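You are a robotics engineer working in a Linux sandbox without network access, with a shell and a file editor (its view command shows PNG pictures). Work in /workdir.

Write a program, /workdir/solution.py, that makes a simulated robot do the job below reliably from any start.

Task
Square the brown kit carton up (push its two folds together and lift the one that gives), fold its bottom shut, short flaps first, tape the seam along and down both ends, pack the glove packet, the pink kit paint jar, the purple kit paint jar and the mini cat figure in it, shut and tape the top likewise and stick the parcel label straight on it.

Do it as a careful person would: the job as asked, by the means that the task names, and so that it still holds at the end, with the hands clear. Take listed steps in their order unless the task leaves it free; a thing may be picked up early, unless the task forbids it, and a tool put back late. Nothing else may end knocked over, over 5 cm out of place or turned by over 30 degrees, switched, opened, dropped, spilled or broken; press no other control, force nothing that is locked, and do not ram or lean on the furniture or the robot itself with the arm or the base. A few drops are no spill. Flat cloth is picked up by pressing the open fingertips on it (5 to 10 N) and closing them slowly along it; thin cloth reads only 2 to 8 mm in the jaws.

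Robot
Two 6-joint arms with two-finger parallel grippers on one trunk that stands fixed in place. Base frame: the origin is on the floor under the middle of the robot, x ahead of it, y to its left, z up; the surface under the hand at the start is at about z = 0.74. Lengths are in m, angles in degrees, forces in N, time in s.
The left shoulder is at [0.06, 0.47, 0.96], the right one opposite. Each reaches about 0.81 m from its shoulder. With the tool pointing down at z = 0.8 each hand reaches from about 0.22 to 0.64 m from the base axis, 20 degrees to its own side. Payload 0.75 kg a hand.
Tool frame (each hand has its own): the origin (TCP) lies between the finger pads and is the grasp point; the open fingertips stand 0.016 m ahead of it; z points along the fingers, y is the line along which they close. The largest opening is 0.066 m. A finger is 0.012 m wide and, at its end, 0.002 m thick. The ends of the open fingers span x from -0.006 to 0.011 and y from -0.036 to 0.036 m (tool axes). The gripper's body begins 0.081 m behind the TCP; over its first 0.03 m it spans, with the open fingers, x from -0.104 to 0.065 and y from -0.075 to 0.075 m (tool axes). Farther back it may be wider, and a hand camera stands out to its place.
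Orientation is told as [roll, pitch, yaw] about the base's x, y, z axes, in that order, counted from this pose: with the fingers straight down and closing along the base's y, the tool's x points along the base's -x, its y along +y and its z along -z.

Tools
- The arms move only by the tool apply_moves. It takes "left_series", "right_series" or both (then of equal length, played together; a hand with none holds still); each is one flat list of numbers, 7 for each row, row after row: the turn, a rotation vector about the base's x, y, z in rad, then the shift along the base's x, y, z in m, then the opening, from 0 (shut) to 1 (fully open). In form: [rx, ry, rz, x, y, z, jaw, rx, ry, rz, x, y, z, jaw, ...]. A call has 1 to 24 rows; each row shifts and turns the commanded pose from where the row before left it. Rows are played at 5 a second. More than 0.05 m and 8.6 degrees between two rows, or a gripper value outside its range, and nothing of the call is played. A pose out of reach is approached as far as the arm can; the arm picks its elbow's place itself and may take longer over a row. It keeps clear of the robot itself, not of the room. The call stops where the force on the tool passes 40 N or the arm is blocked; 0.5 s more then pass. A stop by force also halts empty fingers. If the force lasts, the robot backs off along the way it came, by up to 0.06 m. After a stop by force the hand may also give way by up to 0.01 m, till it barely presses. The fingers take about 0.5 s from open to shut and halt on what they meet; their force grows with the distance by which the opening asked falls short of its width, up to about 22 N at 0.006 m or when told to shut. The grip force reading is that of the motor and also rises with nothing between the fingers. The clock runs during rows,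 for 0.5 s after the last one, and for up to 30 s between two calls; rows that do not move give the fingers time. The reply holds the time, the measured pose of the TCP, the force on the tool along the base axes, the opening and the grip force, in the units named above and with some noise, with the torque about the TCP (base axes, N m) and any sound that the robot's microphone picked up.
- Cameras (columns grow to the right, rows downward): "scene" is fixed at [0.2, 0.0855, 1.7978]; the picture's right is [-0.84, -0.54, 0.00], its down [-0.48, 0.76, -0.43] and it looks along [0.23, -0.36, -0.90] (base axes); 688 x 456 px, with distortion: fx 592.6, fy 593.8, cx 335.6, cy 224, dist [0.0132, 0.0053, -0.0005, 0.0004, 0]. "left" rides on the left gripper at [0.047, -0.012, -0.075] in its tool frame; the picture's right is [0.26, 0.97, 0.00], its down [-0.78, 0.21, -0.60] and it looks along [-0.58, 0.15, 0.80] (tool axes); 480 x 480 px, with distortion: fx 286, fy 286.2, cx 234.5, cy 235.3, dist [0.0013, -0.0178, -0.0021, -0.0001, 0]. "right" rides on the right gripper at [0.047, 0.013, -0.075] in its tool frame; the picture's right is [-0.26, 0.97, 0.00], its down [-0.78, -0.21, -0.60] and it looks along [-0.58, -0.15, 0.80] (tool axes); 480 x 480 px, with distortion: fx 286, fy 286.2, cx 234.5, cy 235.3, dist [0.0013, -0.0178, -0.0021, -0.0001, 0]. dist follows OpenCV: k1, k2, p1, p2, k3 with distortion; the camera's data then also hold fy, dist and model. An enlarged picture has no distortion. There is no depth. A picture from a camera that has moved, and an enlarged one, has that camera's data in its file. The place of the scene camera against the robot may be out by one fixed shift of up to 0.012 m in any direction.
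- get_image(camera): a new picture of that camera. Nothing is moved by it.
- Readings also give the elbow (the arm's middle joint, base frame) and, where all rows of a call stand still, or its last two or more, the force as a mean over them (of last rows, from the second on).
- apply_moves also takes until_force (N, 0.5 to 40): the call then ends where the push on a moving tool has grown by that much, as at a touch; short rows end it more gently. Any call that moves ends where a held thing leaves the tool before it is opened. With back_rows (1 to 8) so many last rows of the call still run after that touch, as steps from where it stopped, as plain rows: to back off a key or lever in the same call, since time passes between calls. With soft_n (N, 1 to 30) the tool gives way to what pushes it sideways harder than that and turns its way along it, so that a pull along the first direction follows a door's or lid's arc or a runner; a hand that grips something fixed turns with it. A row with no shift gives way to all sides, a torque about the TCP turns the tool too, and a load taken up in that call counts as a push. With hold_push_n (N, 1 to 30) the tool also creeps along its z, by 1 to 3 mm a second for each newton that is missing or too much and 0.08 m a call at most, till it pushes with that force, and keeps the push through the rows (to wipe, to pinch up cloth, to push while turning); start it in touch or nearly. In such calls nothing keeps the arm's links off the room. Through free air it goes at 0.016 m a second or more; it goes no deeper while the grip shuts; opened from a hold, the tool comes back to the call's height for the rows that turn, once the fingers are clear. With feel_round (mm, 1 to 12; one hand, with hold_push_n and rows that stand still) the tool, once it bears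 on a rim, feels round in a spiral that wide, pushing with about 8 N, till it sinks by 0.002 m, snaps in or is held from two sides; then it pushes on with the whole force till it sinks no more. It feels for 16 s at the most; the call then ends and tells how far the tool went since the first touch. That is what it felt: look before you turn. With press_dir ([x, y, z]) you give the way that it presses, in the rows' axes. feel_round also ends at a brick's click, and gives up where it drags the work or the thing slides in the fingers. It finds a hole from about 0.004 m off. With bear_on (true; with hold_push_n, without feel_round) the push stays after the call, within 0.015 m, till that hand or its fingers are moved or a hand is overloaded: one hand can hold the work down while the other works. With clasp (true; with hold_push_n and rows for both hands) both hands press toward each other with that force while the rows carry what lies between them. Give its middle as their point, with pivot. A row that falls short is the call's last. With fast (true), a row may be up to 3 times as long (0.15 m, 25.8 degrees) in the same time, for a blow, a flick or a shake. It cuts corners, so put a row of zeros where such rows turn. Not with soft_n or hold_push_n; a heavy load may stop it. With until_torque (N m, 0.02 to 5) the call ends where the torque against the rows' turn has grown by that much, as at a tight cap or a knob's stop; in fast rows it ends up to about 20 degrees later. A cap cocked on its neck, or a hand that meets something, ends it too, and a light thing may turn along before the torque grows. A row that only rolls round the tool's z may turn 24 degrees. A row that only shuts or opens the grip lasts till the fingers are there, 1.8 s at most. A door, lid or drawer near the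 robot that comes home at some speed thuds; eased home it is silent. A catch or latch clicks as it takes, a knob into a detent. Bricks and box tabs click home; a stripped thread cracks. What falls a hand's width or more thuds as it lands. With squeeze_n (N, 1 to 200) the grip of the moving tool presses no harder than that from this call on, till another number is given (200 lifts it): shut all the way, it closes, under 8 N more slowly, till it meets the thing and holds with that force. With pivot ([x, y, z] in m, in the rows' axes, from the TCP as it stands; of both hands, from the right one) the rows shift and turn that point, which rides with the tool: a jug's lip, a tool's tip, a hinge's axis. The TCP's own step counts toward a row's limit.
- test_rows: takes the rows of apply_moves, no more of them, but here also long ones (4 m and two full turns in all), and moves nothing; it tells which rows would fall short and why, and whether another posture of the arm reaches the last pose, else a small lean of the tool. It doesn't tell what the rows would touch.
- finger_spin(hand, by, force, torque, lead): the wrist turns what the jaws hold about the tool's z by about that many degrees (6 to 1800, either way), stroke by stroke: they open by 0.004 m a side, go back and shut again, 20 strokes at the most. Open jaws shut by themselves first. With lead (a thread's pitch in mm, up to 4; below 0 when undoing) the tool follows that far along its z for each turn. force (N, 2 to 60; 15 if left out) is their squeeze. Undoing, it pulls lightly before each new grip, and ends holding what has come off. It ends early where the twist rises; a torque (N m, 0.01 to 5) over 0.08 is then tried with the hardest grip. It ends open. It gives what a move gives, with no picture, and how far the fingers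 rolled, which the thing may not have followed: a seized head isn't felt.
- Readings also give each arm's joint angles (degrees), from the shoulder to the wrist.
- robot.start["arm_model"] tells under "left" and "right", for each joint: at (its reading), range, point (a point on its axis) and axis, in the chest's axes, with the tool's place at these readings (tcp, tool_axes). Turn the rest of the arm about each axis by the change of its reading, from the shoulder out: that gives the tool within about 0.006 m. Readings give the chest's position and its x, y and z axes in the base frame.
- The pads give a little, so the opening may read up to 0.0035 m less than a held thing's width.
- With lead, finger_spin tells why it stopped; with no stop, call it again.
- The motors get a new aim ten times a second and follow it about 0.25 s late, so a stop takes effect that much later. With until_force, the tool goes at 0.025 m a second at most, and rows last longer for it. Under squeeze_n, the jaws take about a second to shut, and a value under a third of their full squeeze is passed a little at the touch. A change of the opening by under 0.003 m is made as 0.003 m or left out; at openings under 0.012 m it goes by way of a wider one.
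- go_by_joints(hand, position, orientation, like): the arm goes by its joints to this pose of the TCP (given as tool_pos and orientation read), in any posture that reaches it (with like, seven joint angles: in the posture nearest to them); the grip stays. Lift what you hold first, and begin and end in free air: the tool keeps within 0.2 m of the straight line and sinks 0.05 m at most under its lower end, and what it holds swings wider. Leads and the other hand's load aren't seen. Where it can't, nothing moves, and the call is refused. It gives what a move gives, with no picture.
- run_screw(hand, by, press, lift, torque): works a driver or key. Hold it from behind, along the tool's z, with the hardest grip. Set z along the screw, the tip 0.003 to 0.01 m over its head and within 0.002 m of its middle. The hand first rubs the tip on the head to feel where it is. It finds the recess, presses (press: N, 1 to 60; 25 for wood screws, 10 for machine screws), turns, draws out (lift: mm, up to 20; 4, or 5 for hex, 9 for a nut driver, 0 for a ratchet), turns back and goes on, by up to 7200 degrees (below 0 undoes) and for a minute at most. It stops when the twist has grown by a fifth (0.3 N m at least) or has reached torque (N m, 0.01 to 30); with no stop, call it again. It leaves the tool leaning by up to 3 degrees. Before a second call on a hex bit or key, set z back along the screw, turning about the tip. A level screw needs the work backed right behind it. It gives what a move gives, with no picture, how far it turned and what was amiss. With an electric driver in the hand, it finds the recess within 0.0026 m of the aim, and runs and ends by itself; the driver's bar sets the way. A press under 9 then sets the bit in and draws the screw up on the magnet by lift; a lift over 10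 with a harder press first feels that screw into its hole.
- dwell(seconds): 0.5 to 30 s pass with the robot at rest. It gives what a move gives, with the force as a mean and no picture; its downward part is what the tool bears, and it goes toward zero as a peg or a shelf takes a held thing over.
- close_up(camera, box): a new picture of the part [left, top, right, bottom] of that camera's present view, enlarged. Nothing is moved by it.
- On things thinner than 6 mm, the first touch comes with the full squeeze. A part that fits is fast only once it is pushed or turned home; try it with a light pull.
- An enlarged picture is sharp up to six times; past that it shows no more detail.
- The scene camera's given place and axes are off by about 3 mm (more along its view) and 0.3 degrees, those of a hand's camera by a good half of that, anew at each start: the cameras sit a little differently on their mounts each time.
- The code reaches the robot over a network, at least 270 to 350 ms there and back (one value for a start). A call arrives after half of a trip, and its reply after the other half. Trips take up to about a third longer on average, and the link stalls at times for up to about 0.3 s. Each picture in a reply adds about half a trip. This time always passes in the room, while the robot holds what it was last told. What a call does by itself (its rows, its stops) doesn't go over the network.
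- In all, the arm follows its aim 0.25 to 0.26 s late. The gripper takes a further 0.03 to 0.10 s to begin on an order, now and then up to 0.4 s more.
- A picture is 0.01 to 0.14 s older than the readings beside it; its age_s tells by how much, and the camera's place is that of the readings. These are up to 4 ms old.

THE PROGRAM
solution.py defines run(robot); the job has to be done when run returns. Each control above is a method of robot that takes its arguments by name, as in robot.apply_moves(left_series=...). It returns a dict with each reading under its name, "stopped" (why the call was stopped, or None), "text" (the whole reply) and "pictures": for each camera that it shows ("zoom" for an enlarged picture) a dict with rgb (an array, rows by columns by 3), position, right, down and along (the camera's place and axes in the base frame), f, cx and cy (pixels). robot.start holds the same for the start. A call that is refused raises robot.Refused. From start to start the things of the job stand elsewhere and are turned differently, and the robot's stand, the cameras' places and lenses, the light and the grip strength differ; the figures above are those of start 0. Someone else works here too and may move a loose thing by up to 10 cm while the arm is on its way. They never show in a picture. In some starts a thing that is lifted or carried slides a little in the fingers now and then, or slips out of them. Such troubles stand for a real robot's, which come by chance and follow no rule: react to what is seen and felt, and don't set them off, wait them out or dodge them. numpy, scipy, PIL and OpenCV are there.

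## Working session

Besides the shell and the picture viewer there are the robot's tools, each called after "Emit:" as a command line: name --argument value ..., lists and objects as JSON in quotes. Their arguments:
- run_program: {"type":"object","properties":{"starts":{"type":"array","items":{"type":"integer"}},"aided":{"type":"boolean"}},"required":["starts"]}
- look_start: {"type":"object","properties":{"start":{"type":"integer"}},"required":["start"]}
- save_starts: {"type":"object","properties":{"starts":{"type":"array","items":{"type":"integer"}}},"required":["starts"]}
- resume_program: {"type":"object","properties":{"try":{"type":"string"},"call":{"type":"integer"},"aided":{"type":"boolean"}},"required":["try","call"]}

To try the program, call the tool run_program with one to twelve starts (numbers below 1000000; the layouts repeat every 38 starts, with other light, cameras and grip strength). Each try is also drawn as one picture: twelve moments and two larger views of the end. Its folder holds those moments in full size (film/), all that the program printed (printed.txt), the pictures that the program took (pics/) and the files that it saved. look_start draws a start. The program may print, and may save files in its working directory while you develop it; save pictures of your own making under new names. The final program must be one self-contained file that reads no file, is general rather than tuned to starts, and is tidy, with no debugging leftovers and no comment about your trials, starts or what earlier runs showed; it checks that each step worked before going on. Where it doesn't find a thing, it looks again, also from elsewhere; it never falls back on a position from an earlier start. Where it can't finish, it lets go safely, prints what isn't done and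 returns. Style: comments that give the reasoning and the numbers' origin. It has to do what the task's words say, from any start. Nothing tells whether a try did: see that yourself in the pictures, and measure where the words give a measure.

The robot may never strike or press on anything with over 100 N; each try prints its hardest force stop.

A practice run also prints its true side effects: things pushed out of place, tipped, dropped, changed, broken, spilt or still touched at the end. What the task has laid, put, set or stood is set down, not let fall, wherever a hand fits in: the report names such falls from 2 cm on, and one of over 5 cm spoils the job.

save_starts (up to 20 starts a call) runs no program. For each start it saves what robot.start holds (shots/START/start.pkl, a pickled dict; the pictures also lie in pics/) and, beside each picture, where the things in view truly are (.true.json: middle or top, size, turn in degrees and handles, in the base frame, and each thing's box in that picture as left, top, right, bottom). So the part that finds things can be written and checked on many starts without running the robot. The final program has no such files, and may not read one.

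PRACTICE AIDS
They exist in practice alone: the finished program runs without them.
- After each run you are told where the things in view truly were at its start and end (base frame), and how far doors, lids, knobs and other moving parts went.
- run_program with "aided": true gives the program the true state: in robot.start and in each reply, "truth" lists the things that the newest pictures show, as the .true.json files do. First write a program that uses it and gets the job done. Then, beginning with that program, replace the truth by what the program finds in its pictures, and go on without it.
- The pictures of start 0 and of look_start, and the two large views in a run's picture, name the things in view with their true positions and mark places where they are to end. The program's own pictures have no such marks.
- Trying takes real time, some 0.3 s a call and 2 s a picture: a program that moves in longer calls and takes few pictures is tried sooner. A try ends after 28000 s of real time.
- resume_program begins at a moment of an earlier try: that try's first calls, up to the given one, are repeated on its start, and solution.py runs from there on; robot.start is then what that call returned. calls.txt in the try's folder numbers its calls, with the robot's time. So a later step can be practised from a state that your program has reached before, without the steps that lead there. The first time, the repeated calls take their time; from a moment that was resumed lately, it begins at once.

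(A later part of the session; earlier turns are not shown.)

```bash
cd /workdir; for s in 17; do echo == $s; tail -32 runs/116_start$s/log.txt | cut -c1-260; done; for s in 3 30; do echo == $s; grep -E "ROOM|pushed|!!" runs/116_start$s/log.txt | cut -c1-200; tail -5 runs/116_start$s/log.txt | cut -c1-260; done; echo == 36; tail -22 runs/116_start36/log.txt | cut -c1-260
```

```text
== 17
475 place_box [357,-159] h89.1 sk2.4 n92 f90 l90 r90 n~100 f~96 moved[-3,-44],-36
490 place_box [362,-121] h120.5 sk2.3 n92 f90 l90 r90 n~100 f~96 moved[2,-6],-4
505 sight 0.65 droop 3.3 true 3.2
572 tape  F -31,-17,4 S -99,-90,-72,-54,-37,-19,-2,32,41,83 S snap-29 S | lat,rot [3, -1] [14, 5]
572 RETRY Trying again, as the tape does not stick to the seam. step>tape>tape>tape_seam
587 tape_end [364,-124] h120.6 sk2.3 n92 f90 l90 r90 n~100 f~96
599 sight 0.65 droop 3.5 true 3.4
660 tape  F -31,-17,-3,17 S -90,-72,-54,-37,-19,-2 S snap-107 | lat,rot [4, -1] [13, 5]
660 RETRY Trying again, as the tape does not stick to the seam. step>tape>tape>tape_seam
676 tape_end [365,-127] h120.5 sk2.3 n92 f91 l90? r90 n~100 f~96
689 sight 0.66 droop 3.5 true 3.1
752 tape  F -38,-24,-3,17 S -90,-72,-54,-37,-19,-2,15 S snap-90 | lat,rot [4, -1] [14, 3]
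752 RETRY Trying again, as the tape does not stick to the seam. step>tape>tape>tape_seam
767 tape_end [366,-130] h120.5 sk2.3 n92 f91 l90? r90 n~100 f~96
779 sight 0.65 droop 1.3 true 1.2
828 tape  F -31,-24,-3,17 S -90,-72,-54,-37,-19,-2,15,41,58,75,92 | lat,rot [1, -1] [9, 4]
838 tape_end [368,-133] h120.6 sk2.3 n92 f91 l90? r90 n~100 f~96
854 swivel [360,-139] h173.2 sk2.3 n92 f91 l90 r90 n~100 f~96 moved[0,1],-5
870 flip [379,-137] h172.1 sk-2.4 n0 f-0 l-1 r1 moved[9,1],-1
889 fill [375,-134] h173.3 sk-2.3 n0 f-0 l-61 r-59
901 place_box [317,-36] h90.2 sk-2.4 n1 f1 l-61 r-59
915 AGAIN glove packet [408, 346, 753] [1, -2, 0]
915 check glov None [1, -2, 0]
915 carry left glov False [329, -82, 766] lean 8
991 in box [('glove', [-46, -18, -85], 90, 0), ('kit p', [14, -47, -76], 45, 0), ('kit p', [9, 46, -76], 31, 0), ('mini ', [6, -5, -63], 2, 0)]
1008 place_box [360,-115] h125.7 sk-2.4 n1 f-0 l-61 r-59
1062 shut_top [363,-116] h126.9 sk-2.4 n94 f98 l-58 r-59
1091 !!  row 2 (left ) at 40 N  seal>insist>fold_long>bend>settle
1095 !!  row 4 (left ) at 40 N  seal>insist>fold_long>bend>trace
1098 !!  row 10 (left ) at 40 N  seal>insist>fold_long>unbend
1113 seal [251,236,941] h149.5 tilt55 sk-2.6 n93 f97 l-54 r5 ERR[112,-353],-22.1 l~-23 r~56 moved[-112,353],22
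TROUBLE seal_top Trouble('the carton is not to be seen as it should stand') seal_top>seal>insist>find_box>find_box 
== 3
35 ROOM (0.07, 0)
126 pushed [-5, 5, 0] -2
990 pushed [2, 6, 0] -1
912 sight 0.79 droop 0.2 true 0.4
962 tape  F -52 snap-31,-31,-24,-3 S -99,-90,-72,-54,-37,-19,7,24,41,58,75,92 | lat,rot [-2, -1] [8, 4]
971 tape_end [341,-110] h122.5 sk-2.5 n93 f96 l90 r90
990 pushed [2, 6, 0] -1
TROUBLE take_label Trouble('the left hand cannot reach [ 0.41 -0.02  0.96]') take_label>shift>move>move 
== 30
35 ROOM (0.1, 0)
137 pushed [-9, 10, 0] -3
549 !!  row 18 (right ): the held thing left the tool seal>tape_end>insist>return_gun>travel
650 !!  row 4 (left ) at 40 N  flip
874 !!  row 3 (left ): the held thing left the tool seal>insist>fold_long>bend>travel
1100 pushed [2, 3, 0] -2
1083 tape_end [351,-111] h120.9 sk-2.5 n91 f94 l90 r90
1100 pushed [2, 3, 0] -2
1118 place_box [345,-171] h125.3 sk-2.4 n91 f94 l90 r90
1135 check labe None [-18, -22, 0]
TROUBLE take_label Trouble('the left hand has no room') take_label>prefer>best>best 
== 36
293 sight 0.73 droop 3.5 true 4.3
343 tape  F -31,-24,-3,17 S -81,-63,-46,-28,-10,7,24,41,66,83 | lat,rot [-3, -1] [10, 3]
353 tape_end [362,-118] h126.1 sk2.6 n93 f92 l90 r90 n~102
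370 place_box [363,-120] h17.3 sk2.6 n92 f93 l90 r90 n~102 moved[-3,-5],-9
385 place_box [367,-115] h27.9 sk2.6 n92 f93 l90 r90 n~102
398 place_box [361,-121] h115.0 sk2.6 n92 f93 l90 r90 n~102 moved[-5,-6],-10
410 sight 0.77 droop 3.5 true 3.8
464 tape  F -24,-10,11,31 S -90,-72,-54,-37,-19,-2,15,32,58,75 | lat,rot [-5, -1] [9, 6]
473 tape_end [365,-124] h115.5 sk2.5 n92 f93 l90 r90 n~102
487 swivel [373,-119] h171.9 sk2.6 n92 f93 l90 r90 n~102 moved[-7,1],-6
506 flip [389,-117] h171.9 sk-2.6 n-0 f1 l-0 r0
526 fill [384,-120] h171.0 sk-2.6 n-0 f1 l-59 r-60
543 place_box [334,-34] h90.7 sk-2.6 n-0 f1 l-59 r-60
610 !!  row 9 (left ): the held thing left the tool fill>pack>carry>travel
690 AGAIN cat figure [542, 410, 778] [-13, 5, 14]
690 carry left cat  False [333, -30, 781] lean 8
705 carry left cat  False [333, -30, 781] lean 8
718 carry left cat  False [333, -30, 781] lean 8
727 carry left cat  False [333, -30, 781] lean 8
738 carry left cat  False [333, -30, 781] lean 8
755 carry left cat  False [333, -30, 781] lean 8
TROUBLE fill Trouble('the cat figure does not stay in the fingers') fill>pack>pack 
```

```bash
cd /workdir; cat src/g_fold.py src/d_carton.py
```

```text
# ---------------------------------------------------------------- folding
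# A crease springs back by up to 58 degrees. A short flap therefore stays shut only if it has
# been pressed far into the carton; the long ones can't be, and are held until they are taped.

LONG = {'left': 'left', 'right': 'right'}  # which hand takes which flap
SHORT = {'left': 'near', 'right': 'far'}
PINCH = 0.044  # how far from its crease a flap is held
# Spots on the top at which the carton is slid: in the corners, where two walls bear, or near the
# edges of long flaps that stand half open.
CORNER_SPOTS, EDGE_SPOTS = ([vec(sx * x, sy * y, BOARD) for sx in (1, -1) for sy in (1, -1)] for x, y in ((0.095, 0.06), (0.097, 0.03)))
LEFT_REACH = 0.61  # from the left shoulder, with the fingertip pointing down


class Folder(Watcher):
    def insist(self, step, done, fault, tries=3, **swings):
        """Does a step until the carton is seen to be as wanted. If the step breaks off, the hands
        let go, and it begins anew from what is then seen."""
        for _ in range(tries):
            if done():
                return
            try:
                step()
            except Trouble as trouble:
                self.report(f'Trying again, as {trouble}.')
                self.withdraw()
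            self.find_box(**swings)
        if not done():
            raise Trouble(fault)

    def report(self, text):
        print(text)

    def withdraw(self):
        """Frees the empty hands from the carton, and puts the gun back."""
        for side, arm in self.arms.items():
            if not len(arm.load) and norm(arm.goal - self.homes[side]) > 0.001:
                self.let_go(side)

    def pinch(self, side, name, later=(), leans=(0, 12, -12, 24, -24, 34, -34, 44, -44), beside=None):
        """Takes a flap from above, in a way that allows the carton these later poses."""
        hinge = self.box.hinge(name, self.box.flaps[name])

        def path(lean, tilt, sign):
            T = hinge @ pose((0, BOARD / 2, PINCH), rot(X, -tilt)) @ fingers(0 * X, tan(lean) * X - Z, sign * Y)
            return [shifted(T, 0.05 * hinge[:3, 2]), T] + [K @ inv(self.box.frame) @ T for K in self.way_through(later)]

        # The carton moves with the hand, so only the first two poses have to keep clear of it.
        reached = lambda way: self.rate(side, [path(*way)], self.things(), beside=[self.homes[OTHER[side]]])[0] > 0.004
        groups = [filter(reached, product(leans, [tilt], (1, -1))) for tilt in (0, 12)]
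        way = self.prefer(side, lambda *way: path(*way)[:2], groups, self.around([name]), 0.04, beside)
        above, T = path(*way)[:2]
        self.travel(side, above, self.around(), 0.04)
        self.settle(side)
        self.move({side: T}, speed=0.08)
        self.grip(side, 0, rest=2, squeeze_n=200)
        self.box.frame = shifted(self.box.frame, -PINCH * sin(way[1]) * hinge[:3, 1] * (1, 1, 0))  # tilted pads tilt the flap
        self.check_pinch(side)

    def check_pinch(self, side):
        if not 0.0015 < self.arms[side].width < 0.007:
            raise Trouble(f'the {side} hand does not hold the flap')

    def let_go(self, *sides):
        self.play({}, jaws=dict.fromkeys(sides, 0.04), rest=1)
        self.back_off(*sides, by=0.055)

    def way_through(self, stations):
        return [between(A, B, k / 3) for A, B in zip([self.box.frame, *stations], stations) for k in range(1, 4)]

    def drag(self, sides, stations):
        """Slides the carton through these poses by the flaps that are pinched."""
        frames = self.way_through(stations)
        holds = {side: inv(self.box.frame) @ self.arms[side].goal for side in sides}
        self.move({side: [K @ hold for K in frames] for side, hold in holds.items()}, speed=0.07, turn=25)
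        self.box.frame = frames[-1]
        for side in sides:
            self.check_pinch(side)

    def slide(self, spots, goal, rise=0.0):
        """Slides the carton to the goal under fingertips that press on these spots of its top, which
        may stand higher by rise. Only their ends grip well, so they lean by 18 degrees at the most."""
        frames = [between(self.box.frame, goal, k / 6) for k in range(7)]
        middle, rise, paths = at(frames[3], np.mean(list(spots.values()), 0)), rise + 0.03, {}
        for side, spot in spots.items():
            tips = np.array([at(K, spot) for K in frames])
            outward = unit((tips[3] - SHOULDER[side]) * (1, 1, 0))
            path = lambda lean, turn, rise=0: [fingers(tip + rise * Z, outward * sin(lean) - Z * cos(lean), rot(Z, turn) @ X) for tip in tips]
            # The hand is widest toward its -x, which is kept away from the other hand.
            ways = [way for way in product((0, 10, 18), range(0, 360, 30)) if path(*way)[0][:3, 0] @ (middle - tips[3]) > -1e-6]
            beside = [shifted(T, rise * Z) for T in paths['left'][2:5]] if paths else [self.homes[OTHER[side]]]
            paths[side] = path(*self.best(side, lambda *way: path(*way, rise)[::3], ways, self.things(), 0, beside))
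        for side, path in paths.items():
            self.travel(side, shifted(path[0], rise * Z), self.around(), 0)
        self.settle(*spots)
        self.move({side: shifted(path[0], 0.006 * Z) for side, path in paths.items()}, speed=0.08)
        self.lower(spots, 4.5, 0.03)
        paths = {side: [shifted(T, Z * (self.arms[side].goal - path[0])[2, 3]) for T in path[1:]] for side, path in paths.items()}
        self.move(paths, speed=0.05, turn=20)
        # The arms trail their aim, and the pads give by 3 mm.
        beyond = {side: 0.003 * unit((path[-1] - path[-2])[:3, 3] + 1e-9) - self.arms[side].lag * vec(1, 1, 0) for side, path in paths.items()}
        self.move({side: shifted(path[-1], beyond[side]) for side, path in paths.items()}, speed=0.05)
        self.move({side: shifted(path[-1], (0.015 + rise) * Z) for side, path in paths.items()}, speed=0.08)
        self.box.frame = goal

    def slide_box(self, goal):
        """Slides the standing carton to the goal, but turns it only as far as the left hand can follow."""
        start, turn = self.box.frame, np.degrees(norm(turn_between(self.box.frame, goal)))
        spots, rise = (CORNER_SPOTS, 0) if min(self.box.flaps[name] for name in LONG) > 75 else (EDGE_SPOTS, 0.04)

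        def leg(spot, share):
            end = pose(goal[:3, 3], between(start, goal, share)[:3, :3])
            reach = max(norm((at(between(start, end, k / 3), spot) - SHOULDER['left'])[:2]) for k in range(4))
            return share * turn - 5000 * max(reach - LEFT_REACH, 0) - 10 * reach, spot, end

        shares = np.linspace(0, min(100 / (turn + 1e-9), 1), 21)
        _, spot, end = max((leg(spot, share) for spot in spots for share in shares), key=lambda leg: leg[0])
        self.slide({'left': spot, 'right': spot * (-1, -1, 1)}, end, rise)

    def off_place(self, goal):
        """How far the carton's corners are from where they should be."""
        corners = CORNERS * (LENGTH, WIDTH, 0)
        return np.linalg.norm(at(self.box.frame, corners) - at(goal, corners), axis=1).max()

    def place_box(self, *stations, within=0.025):
        """With an upright short flap in either hand the carton follows exactly, also when it is
        full. Once they are folded, one hand takes it by a long flap, and after that it is slid."""
        def step():
            if max(self.box.flaps[name] for name in LONG) > 30:
                return self.slide_box(stations[-1])
            hands = SHORT if max(self.box.flaps[name] for name in SHORT.values()) < 30 else {'right': 'right'}
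            if 'left' not in hands and self.box.flaps['right'] < -30:  # the right hand can't get outside that
                hands = {'left': 'left'}
            way = stations if self.off_place(stations[-1]) > 0.08 else stations[-1:]
            for side, name in hands.items():
                self.pinch(side, name, way)
            self.drag(hands, way)
            self.let_go(*hands)

        self.insist(step, lambda: self.off_place(stations[-1]) < within, 'the carton cannot be brought to its place', 7)

    def plan_stroke(self, side, name, angles, radius, leans, along=0 * X, inside=False, leeway=0.0, beside=None, upright=False):
        """The poses in which shut fingers turn a flap through these angles, after one that is clear of it.

        A fingertip doesn't slide on the board, so it follows the arc of one point of the flap.
        leans gives how far the finger leans outward at the first and at the last angle."""
        axes, out = self.box.frame[:3, :3], SIDES[name][0]

        def poses(more, aside, turn, over, some=angles[::3] + angles[-1:]):
            path = []
            for angle in some:
                share = np.clip((angle - angles[0]) / (angles[-1] - angles[0]) * 1.4 - 0.4, 0, 1)
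                lean = leans[0] + more + share * (leans[1] - leans[0] - more)
                # A flap that hangs outward meets the finger's flank, 25 degrees off its axis, with its edge.
                off = -BOARD if inside else (FLAP - radius) * tan(max(25 - lean - angle, 0))
                tip = self.box.on_flap(name, angle, radius, np.cross(out, Z) @ along + leeway * np.tanh(over), off)
                down = Z + out * tan(lean) + np.cross(out, Z) * tan(aside)
                path.append(fingers(tip, -axes @ down, axes @ rot(Z, turn) @ X))
            offs = [(0, -0.02, 0.035), (0, -0.02, 0)] if inside else [(0, 0.03, 0)]
            return [shifted(path[0], self.box.hinge(name, max(angles[0], 0))[:3, :3] @ off) for off in offs] + path

        options = product((0, 10), (0, 8, -8) if upright else (0, 15, -15, 30, -30, 40, -40), range(0, 360, 45), [0])
        boxes = self.around(LONG if name in LONG else [name])
        return poses(*self.best(side, poses, options, boxes, 0, beside, (0, 0 if upright else 4, 10, 0.3)), angles)

    def bend(self, strokes, holder=None):
        for side, stroke in strokes.items():
            self.travel(side, stroke[0], self.around(), 0)
        self.settle(*strokes)
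        paths = {side: stroke[1:] + stroke[-1:] for side, stroke in strokes.items()}
        self.trace({**paths, holder: [self.arms[holder].tcp] * len(stroke)} if holder else paths)

    def unbend(self, strokes, flaps, seconds=8):
        """Holds the flaps till their creases have set, and lets them spring back against the fingers."""
        self.call('dwell', seconds=seconds)
        for side, name in flaps.items():
            _, out, up = at(inv(self.box.hinge(name, 0)) @ self.arms[side].tcp, (0.003, 0, 0.016))
            angle = wrap(heading([up, -out]) + np.degrees(BOARD / np.hypot(out, up)) - 30) + 30
            self.box.flaps[name] = np.sign(angle) * (abs(angle) - 17) / 1.445  # measured on these creases
        self.move({side: stroke[:-1][-5:][::-2] for side, stroke in strokes.items()}, speed=0.08)
        self.back_off(*strokes, by=0.02)

    def fold(self, side, name, *how, **more):
        strokes = {side: self.plan_stroke(side, name, *how, **more)}
        self.bend(strokes)
        self.unbend(strokes, {side: name})

    def fold_short(self, side, name, last, along=0 * X):
        # The finger leans outward to clear the upright flap's edge, and ends upright inside.
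        first = min(self.box.flaps[name] - 5, 60)
        angles = [angle for angle in (0, 15, 30, 42, 54, 64, 72, 80, 88, 100, 115, 130, 142, last) if angle > first - 8]
        self.fold(side, name, angles, 0.046, (15, -8), along, leeway=0.03 - 0.6 * norm(along))

    def fold_long(self):
        """The carton is too light to stay put. So the left hand holds its flap while the right one
        folds its own, and that fingertip, upright, then keeps the carton down for the left hand."""
        strokes = {}
        for side, radius, lean, along in (('left', 0.055, 32, 0.03), ('right', 0.052, 10, 0.003)):
            first = self.box.flaps[side] - 2
            angles = list(np.linspace(first, 90, max(int((90 - first) / 14), 2) + 2))
            strokes[side] = self.plan_stroke(side, side, angles, radius, (25 - min(first, 0) / 3, lean), along * X,
                                             beside=strokes.get('left', [self.homes['right']])[-3:], upright=side == 'right')
        holder = 'left' if max(self.box.flaps[name] for name in LONG) < 30 else None
        if holder:
            self.pinch('left', 'left', beside=strokes['right'])
        self.bend({'right': strokes['right']}, holder)
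        self.lower(['right'], 5, 0.012)
        self.box.flaps['right'] = 90
        if holder:
            self.let_go('left')
        self.bend({'left': strokes['left']})
        # The fingers go back no farther than the flaps follow, lest they hook the edges.
        for side, seconds in (('left', 8), ('right', 0.5)):
            self.unbend({side: strokes[side][-4:]}, {side: side}, seconds)

    def splay(self):
        """The hand is wider than the carton, so the long flaps have to hang outward. Both hands
        pull against each other."""
        strokes = {}
        for side in HANDS:
            strokes[side] = self.plan_stroke(side, side, [0, -20, -40, -60, -80, -98], 0.06, (15, 20), inside=True, beside=strokes.get('left'))
        self.bend(strokes)
        self.unbend(strokes, LONG)


# ---------------------------------------------------------------- the carton
# Sizes between the creases, which lie on the inner faces of the board.

LENGTH, WIDTH, HEIGHT, FLAP, BOARD = 0.22, 0.15, 0.102, 0.076, 0.0035
SIDES = {'near': (X, LENGTH, WIDTH), 'far': (-X, LENGTH, WIDTH), 'left': (-Y, WIDTH, LENGTH), 'right': (Y, WIDTH, LENGTH)}

# The rim's height when the carton stands on its unfolded top flaps, and on its shut bottom.
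UPSIDE_DOWN, UPRIGHT = TABLE + 0.177, TABLE + HEIGHT + BOARD

# The flat carton's frame lies on the table in the middle of the fold that gives way last, with x
# toward the other fold and y toward the top flaps. Its outline was fitted to close-ups.
FLAT_LENGTH, FLAT_HALF, FLAT_TOP = LENGTH + WIDTH, 0.1265, 0.0122
FLAT = [('brown', 0.5, rectangle(0.02, FLAT_LENGTH - 0.02, -0.105, 0.105, 0.01, 0.02)),
        ('brown', 0.5, border(0.002, FLAT_LENGTH - 0.002, -0.125, 0.125, 0.01, -0.012, 0.006)),
        ('brown', -0.6, border(0.002, FLAT_LENGTH - 0.002, -0.125, 0.125, 0.01, 0.012, 0.006))]


def flat_edges():
    """The edges of the four uppermost flaps; those on the short wall slope up to the slot."""
    edges = []
    for sign in (-1, 1):
        for x0, x1, half, z0, z1 in ((0.0033, WIDTH - 0.0033, 0.123, 0.007, FLAT_TOP),
                                     (WIDTH + 0.0033, FLAT_LENGTH - 0.0033, FLAT_HALF, FLAT_TOP, FLAT_TOP)):
            corners = [vec(x, sign * y, z) for x, y, z in ((x1, 0.057, z1), (x1, half, z1), (x0, half, z0), (x0, 0.057, z0))]
            corners = corners[::sign]
            edges += zip(corners, corners[1:])
    return edge_points(edges)


class Tube:
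    """The carton as it lies in the flat one's frame, with its short walls raised by an angle."""

    names = 'under', 'upper', 'lifted', 'following'

    def __init__(self, frame, angle=2.0):
        self.frame, self.angle = frame, angle

    def on_wall(self, angle, radius, along):
        """A point on the outside of the short wall that is lifted."""
        return at(self.frame, vec(LENGTH, along, BOARD) + rot(Y, -angle) @ vec(radius, 0, -BOARD))

    def as_box(self):
        """The same carton with its bottom flaps, which point toward -y, taken as the upper ones."""
        middle = vec(LENGTH / 2, FLAP - FLAT_HALF, BOARD) + rot(Y, -self.angle)[:, 0] * WIDTH / 2
        return Box(self.frame @ pose(middle, np.column_stack([-X, -Z, -Y])), 90 - self.angle)

    def parts(self, without=()):
        """The walls, each with its flaps, as boxes."""
        raised, foot = rot(Y, -self.angle), BOARD * Z
        walls = ((foot, np.eye(3), LENGTH, -1), (foot + WIDTH * raised[:, 0], np.eye(3), LENGTH, 1),
                 (foot + LENGTH * X, raised, WIDTH, -1), (foot, raised, WIDTH, 1))
        return [(self.frame @ pose(start + R @ vec(span / 2, 0, out * BOARD / 2), R), (span, 2 * FLAT_HALF, BOARD))
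                for name, (start, R, span, out) in zip(self.names, walls) if name not in without]


class Box:
    """The carton as it stands. Its frame lies in the middle between the creases of the long
    upper flaps; x runs along the seam, from the far end to the near one, and z is up."""

    def __init__(self, frame, skew=0.0):
        self.frame, self.skew = frame, skew  # skew: by how much the short walls are turned off square
        self.flaps = dict.fromkeys(SIDES, 0.0)  # 0 is upright, 90 is shut

    def hinge(self, name, angle):
        """A flap's frame: x along its crease, y out of its outer face, z to its free edge."""
        out, span, _ = SIDES[name]
        slanted = rot(Z, -self.skew) @ out
        # The short flaps are creased one board lower, so that the long ones lie on them.
        middle, out = (out * span / 2 - Z * BOARD, slanted) if span == LENGTH else (slanted * span / 2, out)
        along = np.cross(out, Z)
        return self.frame @ pose(middle, rot(along, angle) @ np.column_stack([along, out, Z]))

    def on_flap(self, name, angle, radius, along=0.0, off=0.0):
        return at(self.hinge(name, angle), (along, BOARD + off, radius))

    def parts(self, without=()):
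        """The walls and flaps as boxes, for the check of room."""
        boxes = []
        for name, (_, _, breadth) in SIDES.items():
            crease = self.hinge(name, 0)
            height = (crease[2, 3] if self.frame[2, 2] > 0.9 else UPSIDE_DOWN) - TABLE
            boxes.append((crease @ pose((0, BOARD / 2, -height / 2)), (breadth, BOARD, height)))
            if name not in without:
                middle = pose((0, BOARD / 2, FLAP / 2))
                boxes.append((self.hinge(name, self.flaps[name]) @ middle, (breadth - 2 * BOARD, BOARD, FLAP)))
        return boxes
```

```bash
cd /workdir; cat dev/mv.sh; sed -i 's/113/116/' dev/mv.sh; . dev/mv.sh; f 17 1062 1113
```

```text
f () 
{ 
    awk -v a=$2 -v b=$3 '$1>=a && $1<=b' runs/113_start$1/moves.txt | sed -E 's/^([0-9]+) [a-z_>]*>([a-z_]+>[a-z_]+) /\1 \2 /; s/, /,/g' | cut -c1-${4:-130}
}
1066 fold_long>pinch L[-2,1,1]w40.3 R[-1,2,-1]w0.0 [363,-116,844] h126.9 sk-2.4 n94 f98 l-58 r-60?
1072 bend>trace L[0,1,-1]w2.2 R[-1,0,-1]w0.0 [360,-116,845] h127.0 sk-2.4 n94 f98 l-56 r-59
1073 bend>trace L[-1,1,0]w2.2 R[-2,0,1]w0.0 [360,-116,845] h126.9 sk-2.4 n94 f98 l-56 r-46
1074 bend>trace L[1,1,3]w2.2 R[-3,0,0]w0.0 [362,-117,848] h126.7 sk-2.4 n94 f98 l-56 r-34
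1075 bend>trace L[1,2,3]w2.2 R[-3,-1,-5]w0.0 [362,-116,855] h127.0 tilt6 sk-2.4 n94 f98 l-49 r-34
1076 bend>trace L[4,3,2]w2.2 R[-4,-1,-5]w0.0 [365,-115,863] h127.5 tilt13 sk-2.4 n94 f98 l-42 r-34
1077 bend>trace L[5,5,1]w2.2 R[-5,-1,-5]w0.0 [368,-113,872] h127.6 tilt21 sk-2.4 n94 f98 l-35 r-41
1078 bend>trace L[12,12,-5]w2.2 R[-7,-2,-5]w0.0 [375,-108,869] h128.3 tilt23 sk-2.4 n94 f98 l-31 r-38
1079 bend>trace L[24,22,-12]w3.0 R[-8,-1,0]w0.0 [385,-102,865] h128.8 tilt25 sk-2.4 n94 f98 l-25 r-35
1080 bend>trace L[40,35,-11]w4.1 R[-12,-1,2]w0.0 [393,-96,863] h128.6 tilt19 sk-2.4 n94 f98 l-28 r-24
1081 bend>trace L[52,42,-5]w3.7 R[-16,-3,-5]w0.0 [400,-92,855] h128.5 tilt10 sk-2.4 n94 f98 l-37 r-10
1082 bend>trace L[58,45,-1]w3.7 R[-18,-4,-6]w0.0 [404,-88,851] h127.9 tilt6 sk-2.4 n94 f98 l-42 r-1
1083 bend>trace L[61,47,1]w3.7 R[-18,-5,-8]w0.0 [407,-87,845] h128.0 sk-2.4 n94 f98 l-47 r9
1084 bend>trace L[60,46,2]w3.3 R[-17,-5,-9]w0.0 [407,-86,845] h128.0 sk-2.4 n94 f98 l-47 r10
1085 fold_long>lower L[61,47,2]w3.7 R[-17,-4,-5]w0.0 [408,-86,844] h128.1 sk-2.4 n94 f98 l-48 r10
1086 fold_long>lower L[62,48,2]w3.3 R[-17,-4,-1]w0.0 [408,-86,844] h128.1 sk-2.4 n94 f98 l-48 r10
1088 let_go>back_off L[13,12,-3]w40.3 R[-12,0,-6]w0.0 [403,-76,865] h135.4 tilt19 sk-2.4 n94 f98 l-61 r30
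1096 bend>trace L[-1,-1,0]w5.9 R[-3,-2,-9]w0.0 [474,-76,878] h167.0 tilt26 sk-2.4 n94 f98 l-82 r23
1099 fold_long>unbend L[8,6,4]w4.4 R[-5,-10,-11]w0.0 [468,-78,876] h171.6 tilt28 sk-2.5 n94 f98 l-80 r28
1100 unbend>back_off L[5,6,-12]w5.2 R[-7,-4,-3]w0.0 [465,-71,883] h170.9 tilt24 sk-2.6 n94 f98 l-74 r24
1102 fold_long>unbend L[-10,1,-15]w4.8 R[1,-1,1]w0.0 [448,-75,879] h170.8 tilt23 sk-2.6 n94 f98 l-72 r14
1103 unbend>back_off L[-11,1,-16]w5.2 R[1,0,2]w0.0 [447,-76,878] h170.5 tilt24 sk-2.6 n94 f98 l-72 r15
```

```bash
cd /workdir; cat src/b_motion.py; sed -n 150,280p src/a_geom.py
```

```text
# ---------------------------------------------------------------- moving
# A soft joint rests short of its command by its friction and sags under the arm's weight.
# Both are added to the command beforehand. The figures, in degrees, are fits of commanded
# against read joint angles; the sag's are per metre of lever of the elbow, wrist and TCP.

FRICTION = vec(0.2, 1.03, 0.48, 0.32, 0.26, 0.27)
SAG = np.array([[0, 0, 0], [1.66, 0.88, 1.53], [0, 1.55, -0.48], [0, 0, 3.25], [0, 0, 0.9], [0, 0, 0]])
OPENING = 0.066
HOME = {'left': tool((0.28, 0.27, 1.03), -Z, rot(Z, -30) @ Y), 'right': tool((0.28, -0.42, 1.03), -Z, Y)}


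class Arm:
    def __init__(self, side, reading):
        self.side = side
        self.zero = np.zeros(6)  # true minus read joint angles
        self.base = np.eye(4)  # takes the shoulder from its nominal place to its true one
        self.bias = np.zeros(6)  # tracking error that friction and sag don't explain
        self.way = np.zeros(6)  # the way each joint last moved, -1 to 1
        self.jaw = 1.0
        self.load = np.zeros((0, 3))  # points on what the hand holds, in the tool's frame
        self.lost = False  # whether the robot's own aim is known only roughly
        self.read(reading)
        self.restart()

    def read(self, reading):
        get = lambda name: np.array(reading[self.side + '_' + name], float)
        R = Rotation.from_euler('xyz', get('orientation'), degrees=True).as_matrix() @ DOWN
        self.read_pose = pose(get('tool_pos'), R)
        self.q = np.delete(get('joint angles'), 2)
        self.force = get('wrist_force')
        self.width = float(get('grip_width'))

    def restart(self):
        """Takes the robot's own aim to lie where the tool is."""
        self.sent, self.aim = self.read_pose, self.q

    def true_pose(self, q):
        return self.base @ fk(self.side, q + self.zero)

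    @property
    def tcp(self):
        return self.true_pose(self.q)

    @property
    def goal(self):
        return self.true_pose(self.aim)

    @property
    def lag(self):
        """How far the tool is held off its goal."""
        return self.tcp[:3, 3] - self.goal[:3, 3]

    @property
    def stiffness(self):
        """In N/m, for a push from below; the shoulder gives most, at about 150 N m/rad."""
        return 150 / norm((self.goal[:3, 3] - SHOULDER[self.side])[:2]) ** 2

    def joints_for(self, T, give=1e-6):
        q = ik(self.side, inv(self.base) @ T, give)
        return None if q is None else q - self.zero

    def sag(self, q):
        T, elbow, wrist, axes = links(self.side, q)
        pivots = np.array([SHOULDER[self.side]] * 2 + [elbow] + [wrist] * 3)
        levers = [-np.cross(axes, p - pivots)[:, 2] for p in (elbow, wrist, T[:3, 3])]
        return (SAG * np.transpose(levers)).sum(1)

    def command(self, q):
        """The pose to ask for so that the joints go on from their last aim to q."""
        self.way = np.clip(self.way + (q - self.aim) / 0.15, -1, 1)
        self.aim = q
        return fk(self.side, q + FRICTION * self.way - self.sag(q) - self.bias)


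class Body:
    regaining = False

    def __init__(self, robot):
        self.robot = robot
        self.heard = []
        self.arms = {side: Arm(side, robot.start) for side in HANDS}
        self.left, self.right = self.arms['left'], self.arms['right']

    def call(self, name, **arguments):
        reply = getattr(self.robot, name)(**arguments)
        self.heard += re.findall('rip|snap|thud', ' '.join(re.findall('heard:.*', reply['text'])))
        if 'left_tool_pos' in reply:
            for arm in self.arms.values():
                arm.read(reply)
        return reply

    def play(self, tracks, jaws=None, rest=0, **options):
        """Plays lists of joint angles, one row each, and tells whether they ran to their end."""
        for side, jaw in (jaws or {}).items():
            self.arms[side].jaw = float(np.clip(jaw / OPENING, 0, 1))
        arms = [self.arms[side] for side in HANDS if side in tracks or side in (jaws or {})]
        count = max([len(track) for track in tracks.values()] + [1])
        rows = []
        for i in range(count):
            poses = [arm.command(tracks[arm.side][i]) if arm.side in tracks else arm.sent for arm in arms]
            steps = [np.r_[turn_between(arm.sent, T), T[:3, 3] - arm.sent[:3, 3]] for arm, T in zip(arms, poses)]
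            parts = int(max(max(norm(s[:3]) / 0.148, norm(s[3:]) / 0.049) for s in steps)) + 1
            rows += [[s / parts for s in steps]] * parts
            for arm, T in zip(arms, poses):
                arm.sent = T
        rows += [[np.zeros(6)] * len(arms)] * rest
        for first in range(0, len(rows), 24):
            series = {arm.side + '_series': [float(a) for row in rows[first:first + 24] for a in (*row[k], arm.jaw)]
                      for k, arm in enumerate(arms)}
            reply = self.call('apply_moves', **series, **options)
            if reply['stopped'] or 'out of reach' in reply['text']:
                self.regain(arms, reply['stopped'] or '')
                return False
        return True

    def regain(self, moved, why):
        """A call that ends early puts the aims of both arms where the tools are, and a free tool
        then sags below that. The arm that was at rest gets its old aim back."""
        aims = {arm.side: [arm.aim] for arm in self.arms.values() if arm not in moved}
        for arm in self.arms.values():
            arm.restart()
            arm.lost = True
            if arm.side + ' hand' not in why or 'held thing' in why:
                arm.sent = arm.command(arm.q)
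        if aims and not self.regaining:
            self.regaining = True
            self.play(aims)
            self.regaining = False

    def move(self, paths, speed=0.15, turn=35, **options):
        """Moves the tools in step along straight lines through the poses of their paths."""
        paths = {side: [path] if isinstance(path, np.ndarray) else path for side, path in paths.items()}
        last = {side: self.arms[side].goal for side in paths}
        tracks = {side: [self.arms[side].aim] for side in paths}
        for poses in zip(*paths.values()):
            ends = dict(zip(paths, poses))
            seconds = max(max(norm(T[:3, 3] - last[side][:3, 3]) / speed,
                              np.degrees(norm(turn_between(last[side], T))) / turn) for side, T in ends.items())
            count = max(1, int(np.ceil(5 * seconds - 0.01)))
            for side, T in ends.items():
                for i in range(count):
                    q = self.arms[side].joints_for(between(last[side], T, (i + 1) / count), 0.01)
                    if q is None or np.abs(q - tracks[side][-1]).max() > 60:
                        raise Trouble(f'the {side} hand cannot reach {np.round(T[:3, 3], 2)}')
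                    tracks[side].append(q)
            last = ends
        return self.play({side: track[1:] for side, track in tracks.items()}, **options)

    def swing(self, side, stations, **options):
        """Moves by straight lines in joint space."""
        track = [self.arms[side].aim]
        self.arms[side].bias = np.zeros(6)  # it holds for one posture only
        for q in stations:
            way = [fk(side, p) for p in np.linspace(track[-1], q, 9)]
            length = max(norm(B[:3, 3] - A[:3, 3]) / 0.042 for A, B in zip(way, way[1:]))
            turn = max(norm(turn_between(A, B)) / 0.135 for A, B in zip(way, way[1:]))
            count = int(max(8 * length, 8 * turn, np.abs(q - track[-1]).max() / 10)) + 1
            track += list(np.linspace(track[-1], q, count + 1)[1:])
        return self.play({side: track[1:]}, **options)

    def room(self, side, boxes, width=None, beside=None):
        arm = self.arms[side]
        return Room(arm, self.arms[OTHER[side]], boxes, arm.width if width is None else width, beside)

    def travel(self, side, T, boxes, width=None):
        """Takes a hand through free air to T, round these boxes, and sets its opening on the way."""
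        arm = self.arms[side]
        goal = arm.joints_for(T, 0.005)
        if goal is None:
            raise Trouble(f'the {side} hand cannot reach {np.round(T[:3, 3], 2)}')
        if width is not None and width < arm.width - 0.01:
            self.grip(side, width)
        stations = self.room(side, boxes, width).route(arm.aim, goal)
        return self.swing(side, stations, jaws=None if width is None else {side: width})

    def rate(self, side, paths, boxes, width=0.0, beside=None, enough=0.03):
        """The room and reach left by the best of these paths, each a list of poses, and its index.
        The arm must also be able to aim 35 mm below the last pose, as it does to press."""
        arm, room = self.arms[side], self.room(side, boxes, width, beside)
        ranked = []
        for index, path in enumerate(paths):
            track = [arm.joints_for(T) for T in path + [shifted(path[-1], -0.035 * Z)]]
            if all(q is not None for q in track) and np.abs(np.diff(track, axis=0)).max() < 90:
                del track[-1]
                reach = min(slack(side, q + arm.zero) for q in track)
                # Among paths with equal room, those that are easily reached come first.
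                bonus = 0.1 * min(reach, 0.06) - 2e-5 * np.abs(track[0] - arm.aim).sum()
                ranked.append((min(reach, enough), bonus, index, track))
        best, choice = -1, (-1, None)
        for score, bonus, index, track in sorted(ranked, key=lambda r: -r[0] - r[1]):
            for q in track[::-1]:
                if score + bonus > best:
                    score = min(score, room.clearance(q))
            if score + bonus > best:
                best, choice = score + bonus, (score, index)
        return choice

    def best(self, side, make, options, boxes, width=0.0, beside=None, steps=()):
        """The option for which make gives the path with the most room. Where that is under 15 mm,
        the option's numbers are then varied by these steps for as long as it helps."""
        room, way = -1, None
        for _ in range(8):
            options = list(options)
            more, index = self.rate(side, [make(*option) for option in options], boxes, width, beside)
            if more < room + 0.0003:
                break
            room, way = more, options[index]
            options = [np.add(way, change) for change in product(*[{-step, 0, step} for step in steps]) if steps and room < 0.015]
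        if room < 0:
            raise Trouble(f'the {side} hand has no room')
        return way

    def prefer(self, side, make, groups, *setting):
        """The best option from the first of these groups that leaves 8 mm, or else the most room."""
        groups = [list(group) for group in groups]
        group = max(groups, key=lambda group: self.rate(side, [make(*option) for option in group], *setting, enough=0.008)[0])
        return self.best(side, make, group, *setting)

    def jump(self, side, q):
        """Goes by the robot's own planner, if that agrees; it also makes the aim known exactly."""
        arm = self.arms[side]
        before = arm.aim
        T = arm.command(q)
        angles = Rotation.from_matrix(T[:3, :3] @ DOWN).as_euler('xyz', degrees=True)
        try:
            self.call('go_by_joints', hand=side, position=T[:3, 3].tolist(), orientation=angles.tolist(),
                      like=np.insert(q, 2, 0).tolist())
        except self.robot.Refused:
            arm.aim = before
            return False
        arm.sent, arm.lost = T, False
        return True

    def settle(self, *sides, within=0.002, tries=3):
        """Takes out what is left of the tracking error. The tools have to be free of contact."""
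        for _ in range(tries):
            arms = [self.arms[side] for side in sides]
            arms = [arm for arm in arms if norm(arm.lag) > within or norm(turn_between(arm.tcp, arm.goal)) > 0.02]
            if not arms:
                return
            for arm in arms:
                error = arm.q - arm.aim
                off = np.abs(error) > 0.12
                arm.bias = np.clip(arm.bias + off * error * np.where(error * arm.way < 0, 1, 0.7), -4, 4)
                arm.way = np.where(off, -np.sign(error), arm.way)
            self.play({arm.side: [arm.aim] for arm in arms})

    def trace(self, paths, most=None, speed=0.05):
        """Follows paths under a light load: each step adds what the tool fell short by in the
        one before, up to about 10 N, so that the force stays small where something is in the way."""
        extra = {side: np.zeros(3) for side in paths}
        for poses in zip(*paths.values()):
            if not self.move({side: shifted(T, extra[side]) for side, T in zip(paths, poses)}, speed=speed):
                return False
            for side, T in zip(paths, poses):
                extra[side] = extra[side] + 0.8 * (T[:3, 3] - self.arms[side].tcp[:3, 3])
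                extra[side] *= min(1, (most or np.clip(10 / self.arms[side].stiffness, 0.012, 0.025)) / max(norm(extra[side]), 1e-9))
        return True

    def grip(self, side, width, **options):
        return self.play({}, jaws={side: width}, **options)

    def shift(self, side, by, **options):
        return self.move({side: shifted(self.arms[side].goal, by)}, **options)

    def back_off(self, *sides, by=0.04):
        """Goes up and back, which needs less reach than straight up."""
        goals = {side: self.arms[side].goal for side in sides}
        self.move({side: shifted(T, by * unit(Z - T[:3, 2])) for side, T in goals.items()}, speed=0.1)

    def lower(self, sides, force=3.5, most=0.045):
        """Goes down in small steps until each hand bears with about that force. Gives the least
        height that was reached; after a stop the robot may have backed off from there."""
        arms = [self.arms[side] for side in sides]
        wanted = {arm: arm.lag[2] + max(force / arm.stiffness, 0.002) for arm in arms}
        floor, least = {arm: arm.goal[2, 3] - most for arm in arms}, arms[0].tcp[2, 3]
        while arms:
            steps = {arm: np.clip(wanted[arm] - arm.lag[2] + 0.0005, 0.002, 0.012) for arm in arms}
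            free = self.move({arm.side: shifted(arm.goal, -steps[arm] * Z) for arm in arms}, speed=0.04)
            least = min(least, arms[0].tcp[2, 3])
            arms = [arm for arm in arms if free and arm.lag[2] < wanted[arm] and arm.goal[2, 3] > floor[arm]]
        return least


    c = np.clip((w @ w - UPPER_ARM ** 2 - FOREARM ** 2) / (2 * UPPER_ARM * FOREARM), -1, 0.97)
    lean = heading([w[2], out]) - heading([UPPER_ARM + FOREARM * c, FOREARM * np.sqrt(1 - c * c)])
    lean = min(lean, HIGHEST[1] + CRANK - 1e-6)
    fore = vec(w[2] - UPPER_ARM * cos(lean), out - UPPER_ARM * sin(lean))
    pitch = heading(fore) % 360
    M = (rot(Z, heading(w)) @ rot(Y, pitch)).T @ T[:3, :3]
    wrist = heading(M[:, 2]), np.degrees(np.arccos(np.clip(M[2, 2], -1, 1))), heading([-M[2, 0], M[2, 1]])
    q = vec(heading(w), lean - CRANK, pitch - lean + CRANK, *wrist) * MIRROR[side]
    return q if abs(norm(fore) - FOREARM) < give and (q >= LOWEST).all() and (q <= HIGHEST).all() else None


# ---------------------------------------------------------------- room to move
# The hand is taken as points on a few solids, measured in the scene camera's pictures and
# checked against the gripper's given size. Everything else is taken as boxes.


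def solid(near, far, step=0.009):
    """Points on the skin between two rectangles (z, x from, x to, y from, y to) across the tool."""
    points = []
    count = int(abs(near[0] - far[0]) / step) + 2
    for k, (z, x0, x1, y0, y1) in enumerate(np.linspace(near, far, count)):
        xs, ys = (np.linspace(a, b, int(abs(b - a) / step) + 2) for a, b in ((x0, x1), (y0, y1)))
        points += [(x, y, z) for x in xs for y in ys if k in (0, count - 1) or x in (x0, x1) or y in (y0, y1)]
    return np.array(points)


FINGER = np.vstack([solid((0.016, -0.0015, 0.008, 0, 0.002), (-0.04, -0.023, 0.022, 0, 0.022)),
                    solid((-0.048, -0.023, 0.022, 0, 0.023), (-0.081, -0.022, 0.014, 0, 0.028), 0.014)])
PALM = np.vstack([solid((-0.081, -0.028, 0.01, -0.075, 0.075), (-0.106, -0.028, 0.01, -0.075, 0.075), 0.012),
                  solid((-0.083, -0.035, 0.02, -0.03, 0.03), (-0.2, -0.025, 0.025, -0.03, 0.03), 0.018),
                  solid((-0.097, -0.104, -0.075, -0.022, 0.022), (-0.135, -0.095, -0.03, -0.022, 0.022), 0.014)])
LENS = solid((-0.072, 0.043, 0.06, 0.005, 0.024), (-0.092, 0.04, 0.065, 0.005, 0.024), 0.01)
LINK_RADIUS = 0.045


def hand_points(side, width):
    """The gripper in the tool's frame, with the fingers that far apart."""
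    finger = FINGER + Y * width / 2
    return np.vstack([finger, finger * vec(1, -1, 1), PALM, LENS * vec(1, 1 if side == 'right' else -1, 1)])


def link_points(side, q):
    """Points along the middle of the upper arm and the forearm."""
    _, elbow, wrist, _ = links(side, q)
    return np.vstack([np.linspace(SHOULDER[side], elbow, 7), np.linspace(elbow, wrist, 10)])


def gap(points, boxes):
    """The least distance from the points to boxes given as (pose, size); below 0 inside one."""
    least = 0.1
    middle = points.mean(0)
    spread = np.sqrt(((points - middle) ** 2).sum(1).max())
    for T, size in boxes:
        half = np.asarray(size) / 2
        if (np.abs((middle - T[:3, 3]) @ T[:3, :3]) - half).max() - spread < least:
            d = np.abs((points - T[:3, 3]) @ T[:3, :3]) - half
            d = d[d.max(1) < max(least, 0)]
            if len(d):
                least = min(least, (np.linalg.norm(np.maximum(d, 0), axis=1) + np.minimum(d.max(1), 0)).min())
    return least


def slack(side, q):
    """How far an arm is from stretching, from its joints' ends and from a straight wrist, where
    it would have to whirl. One degree counts as 2 mm."""
    stretch = norm(links(side, q)[2] - SHOULDER[side])
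    return min(0.595 - stretch, 0.002 * min(np.minimum(q - LOWEST, HIGHEST - q).min(), q[4] - 8))


# The table, at its largest, and the arms' platform.
FURNITURE = [(pose((0.65, 0, TABLE - 0.1)), (1.0, 3.0, 0.2)), (pose((-0.04, 0, 0.635)), (0.446, 1.3, 0.4))]


class Room:
    """What one arm has to keep clear of: the furniture, some boxes and the other arm."""

    def __init__(self, arm, other, boxes, width, beside=None):
        self.arm, self.boxes = arm, FURNITURE + list(boxes)
        self.points = np.vstack([hand_points(arm.side, width), arm.load])
        track = [other.aim] if beside is None else [other.joints_for(T) for T in beside]
        points = np.vstack([hand_points(other.side, other.width), other.load])
        self.hand = cKDTree(np.vstack([at(other.true_pose(q), points) for q in track]))
        self.limb = cKDTree(np.vstack([link_points(other.side, q + other.zero) for q in track]))

    def clearance(self, q):
        points = at(self.arm.true_pose(q), self.points)
        limb = link_points(self.arm.side, q + self.arm.zero)
        near = lambda tree, some: tree.query(some, distance_upper_bound=0.15)[0].min()
        # Both arms may be out of place, so they keep 8 mm more from each other than from things.
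        arms = min(near(self.hand, points[::4]), near(self.limb, limb) - 2 * LINK_RADIUS,
                   min(near(self.limb, points[::4]), near(self.hand, limb)) - LINK_RADIUS) - 0.008
        return min(arms, gap(points, self.boxes), gap(limb[4:], self.boxes) - LINK_RADIUS)

    def route(self, start, goal):
        """Joint angles to pass on the way, found by growing a random tree from either end."""
        ends = [(q, self.clearance(q)) for q in (start, goal)]

        def free(a, b):
            count = int(np.abs(b - a).max() / 2.5) + 2
            for k in sorted(range(1, count + 1), key=lambda k: -(k & -k)):
                q = a + (b - a) * k / count
                # 25 mm in the open, less where the way begins or ends close to something.
                need = min([0.025] + [had - 0.003 + 0.001 * np.abs(q - end).max() for end, had in ends])
                if self.clearance(q) < need:
                    return False
            return True

        if free(start, goal):
            return [goal]
        random = np.random.default_rng(0)
        trees = [[start]], [[goal]]
        for n in range(400):
            scatter = min(6 + n / 4, 35)
            via = start + (goal - start) * random.uniform(-0.1, 1.1)
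            via = via + scatter * (random.normal(size=6) * vec(0.6, 0.6, 0.6, 1, 1, 1) - vec(0, 0.6, 0, 0, 0, 0))
            via = np.clip(via, np.maximum(LOWEST, vec(-175, -80, 20, -175, 12, -175)), HIGHEST - 5)
            if self.clearance(via) < 0.025:
                continue
            joined = []
            for tree in trees:
                nearest = sorted(tree[1:], key=lambda way: np.abs(way[-1] - via).sum())[:2]
                joined.append(next((way for way in tree[:1] + nearest if free(way[-1], via)), None))
            if all(way is not None for way in joined):
                return joined[0][1:] + [via] + joined[1][::-1]
            for tree, way in zip(trees, joined):
                if way is not None:
                    tree.append(way + [via])
        raise Trouble(f'the {self.arm.side} hand finds no free way')
```

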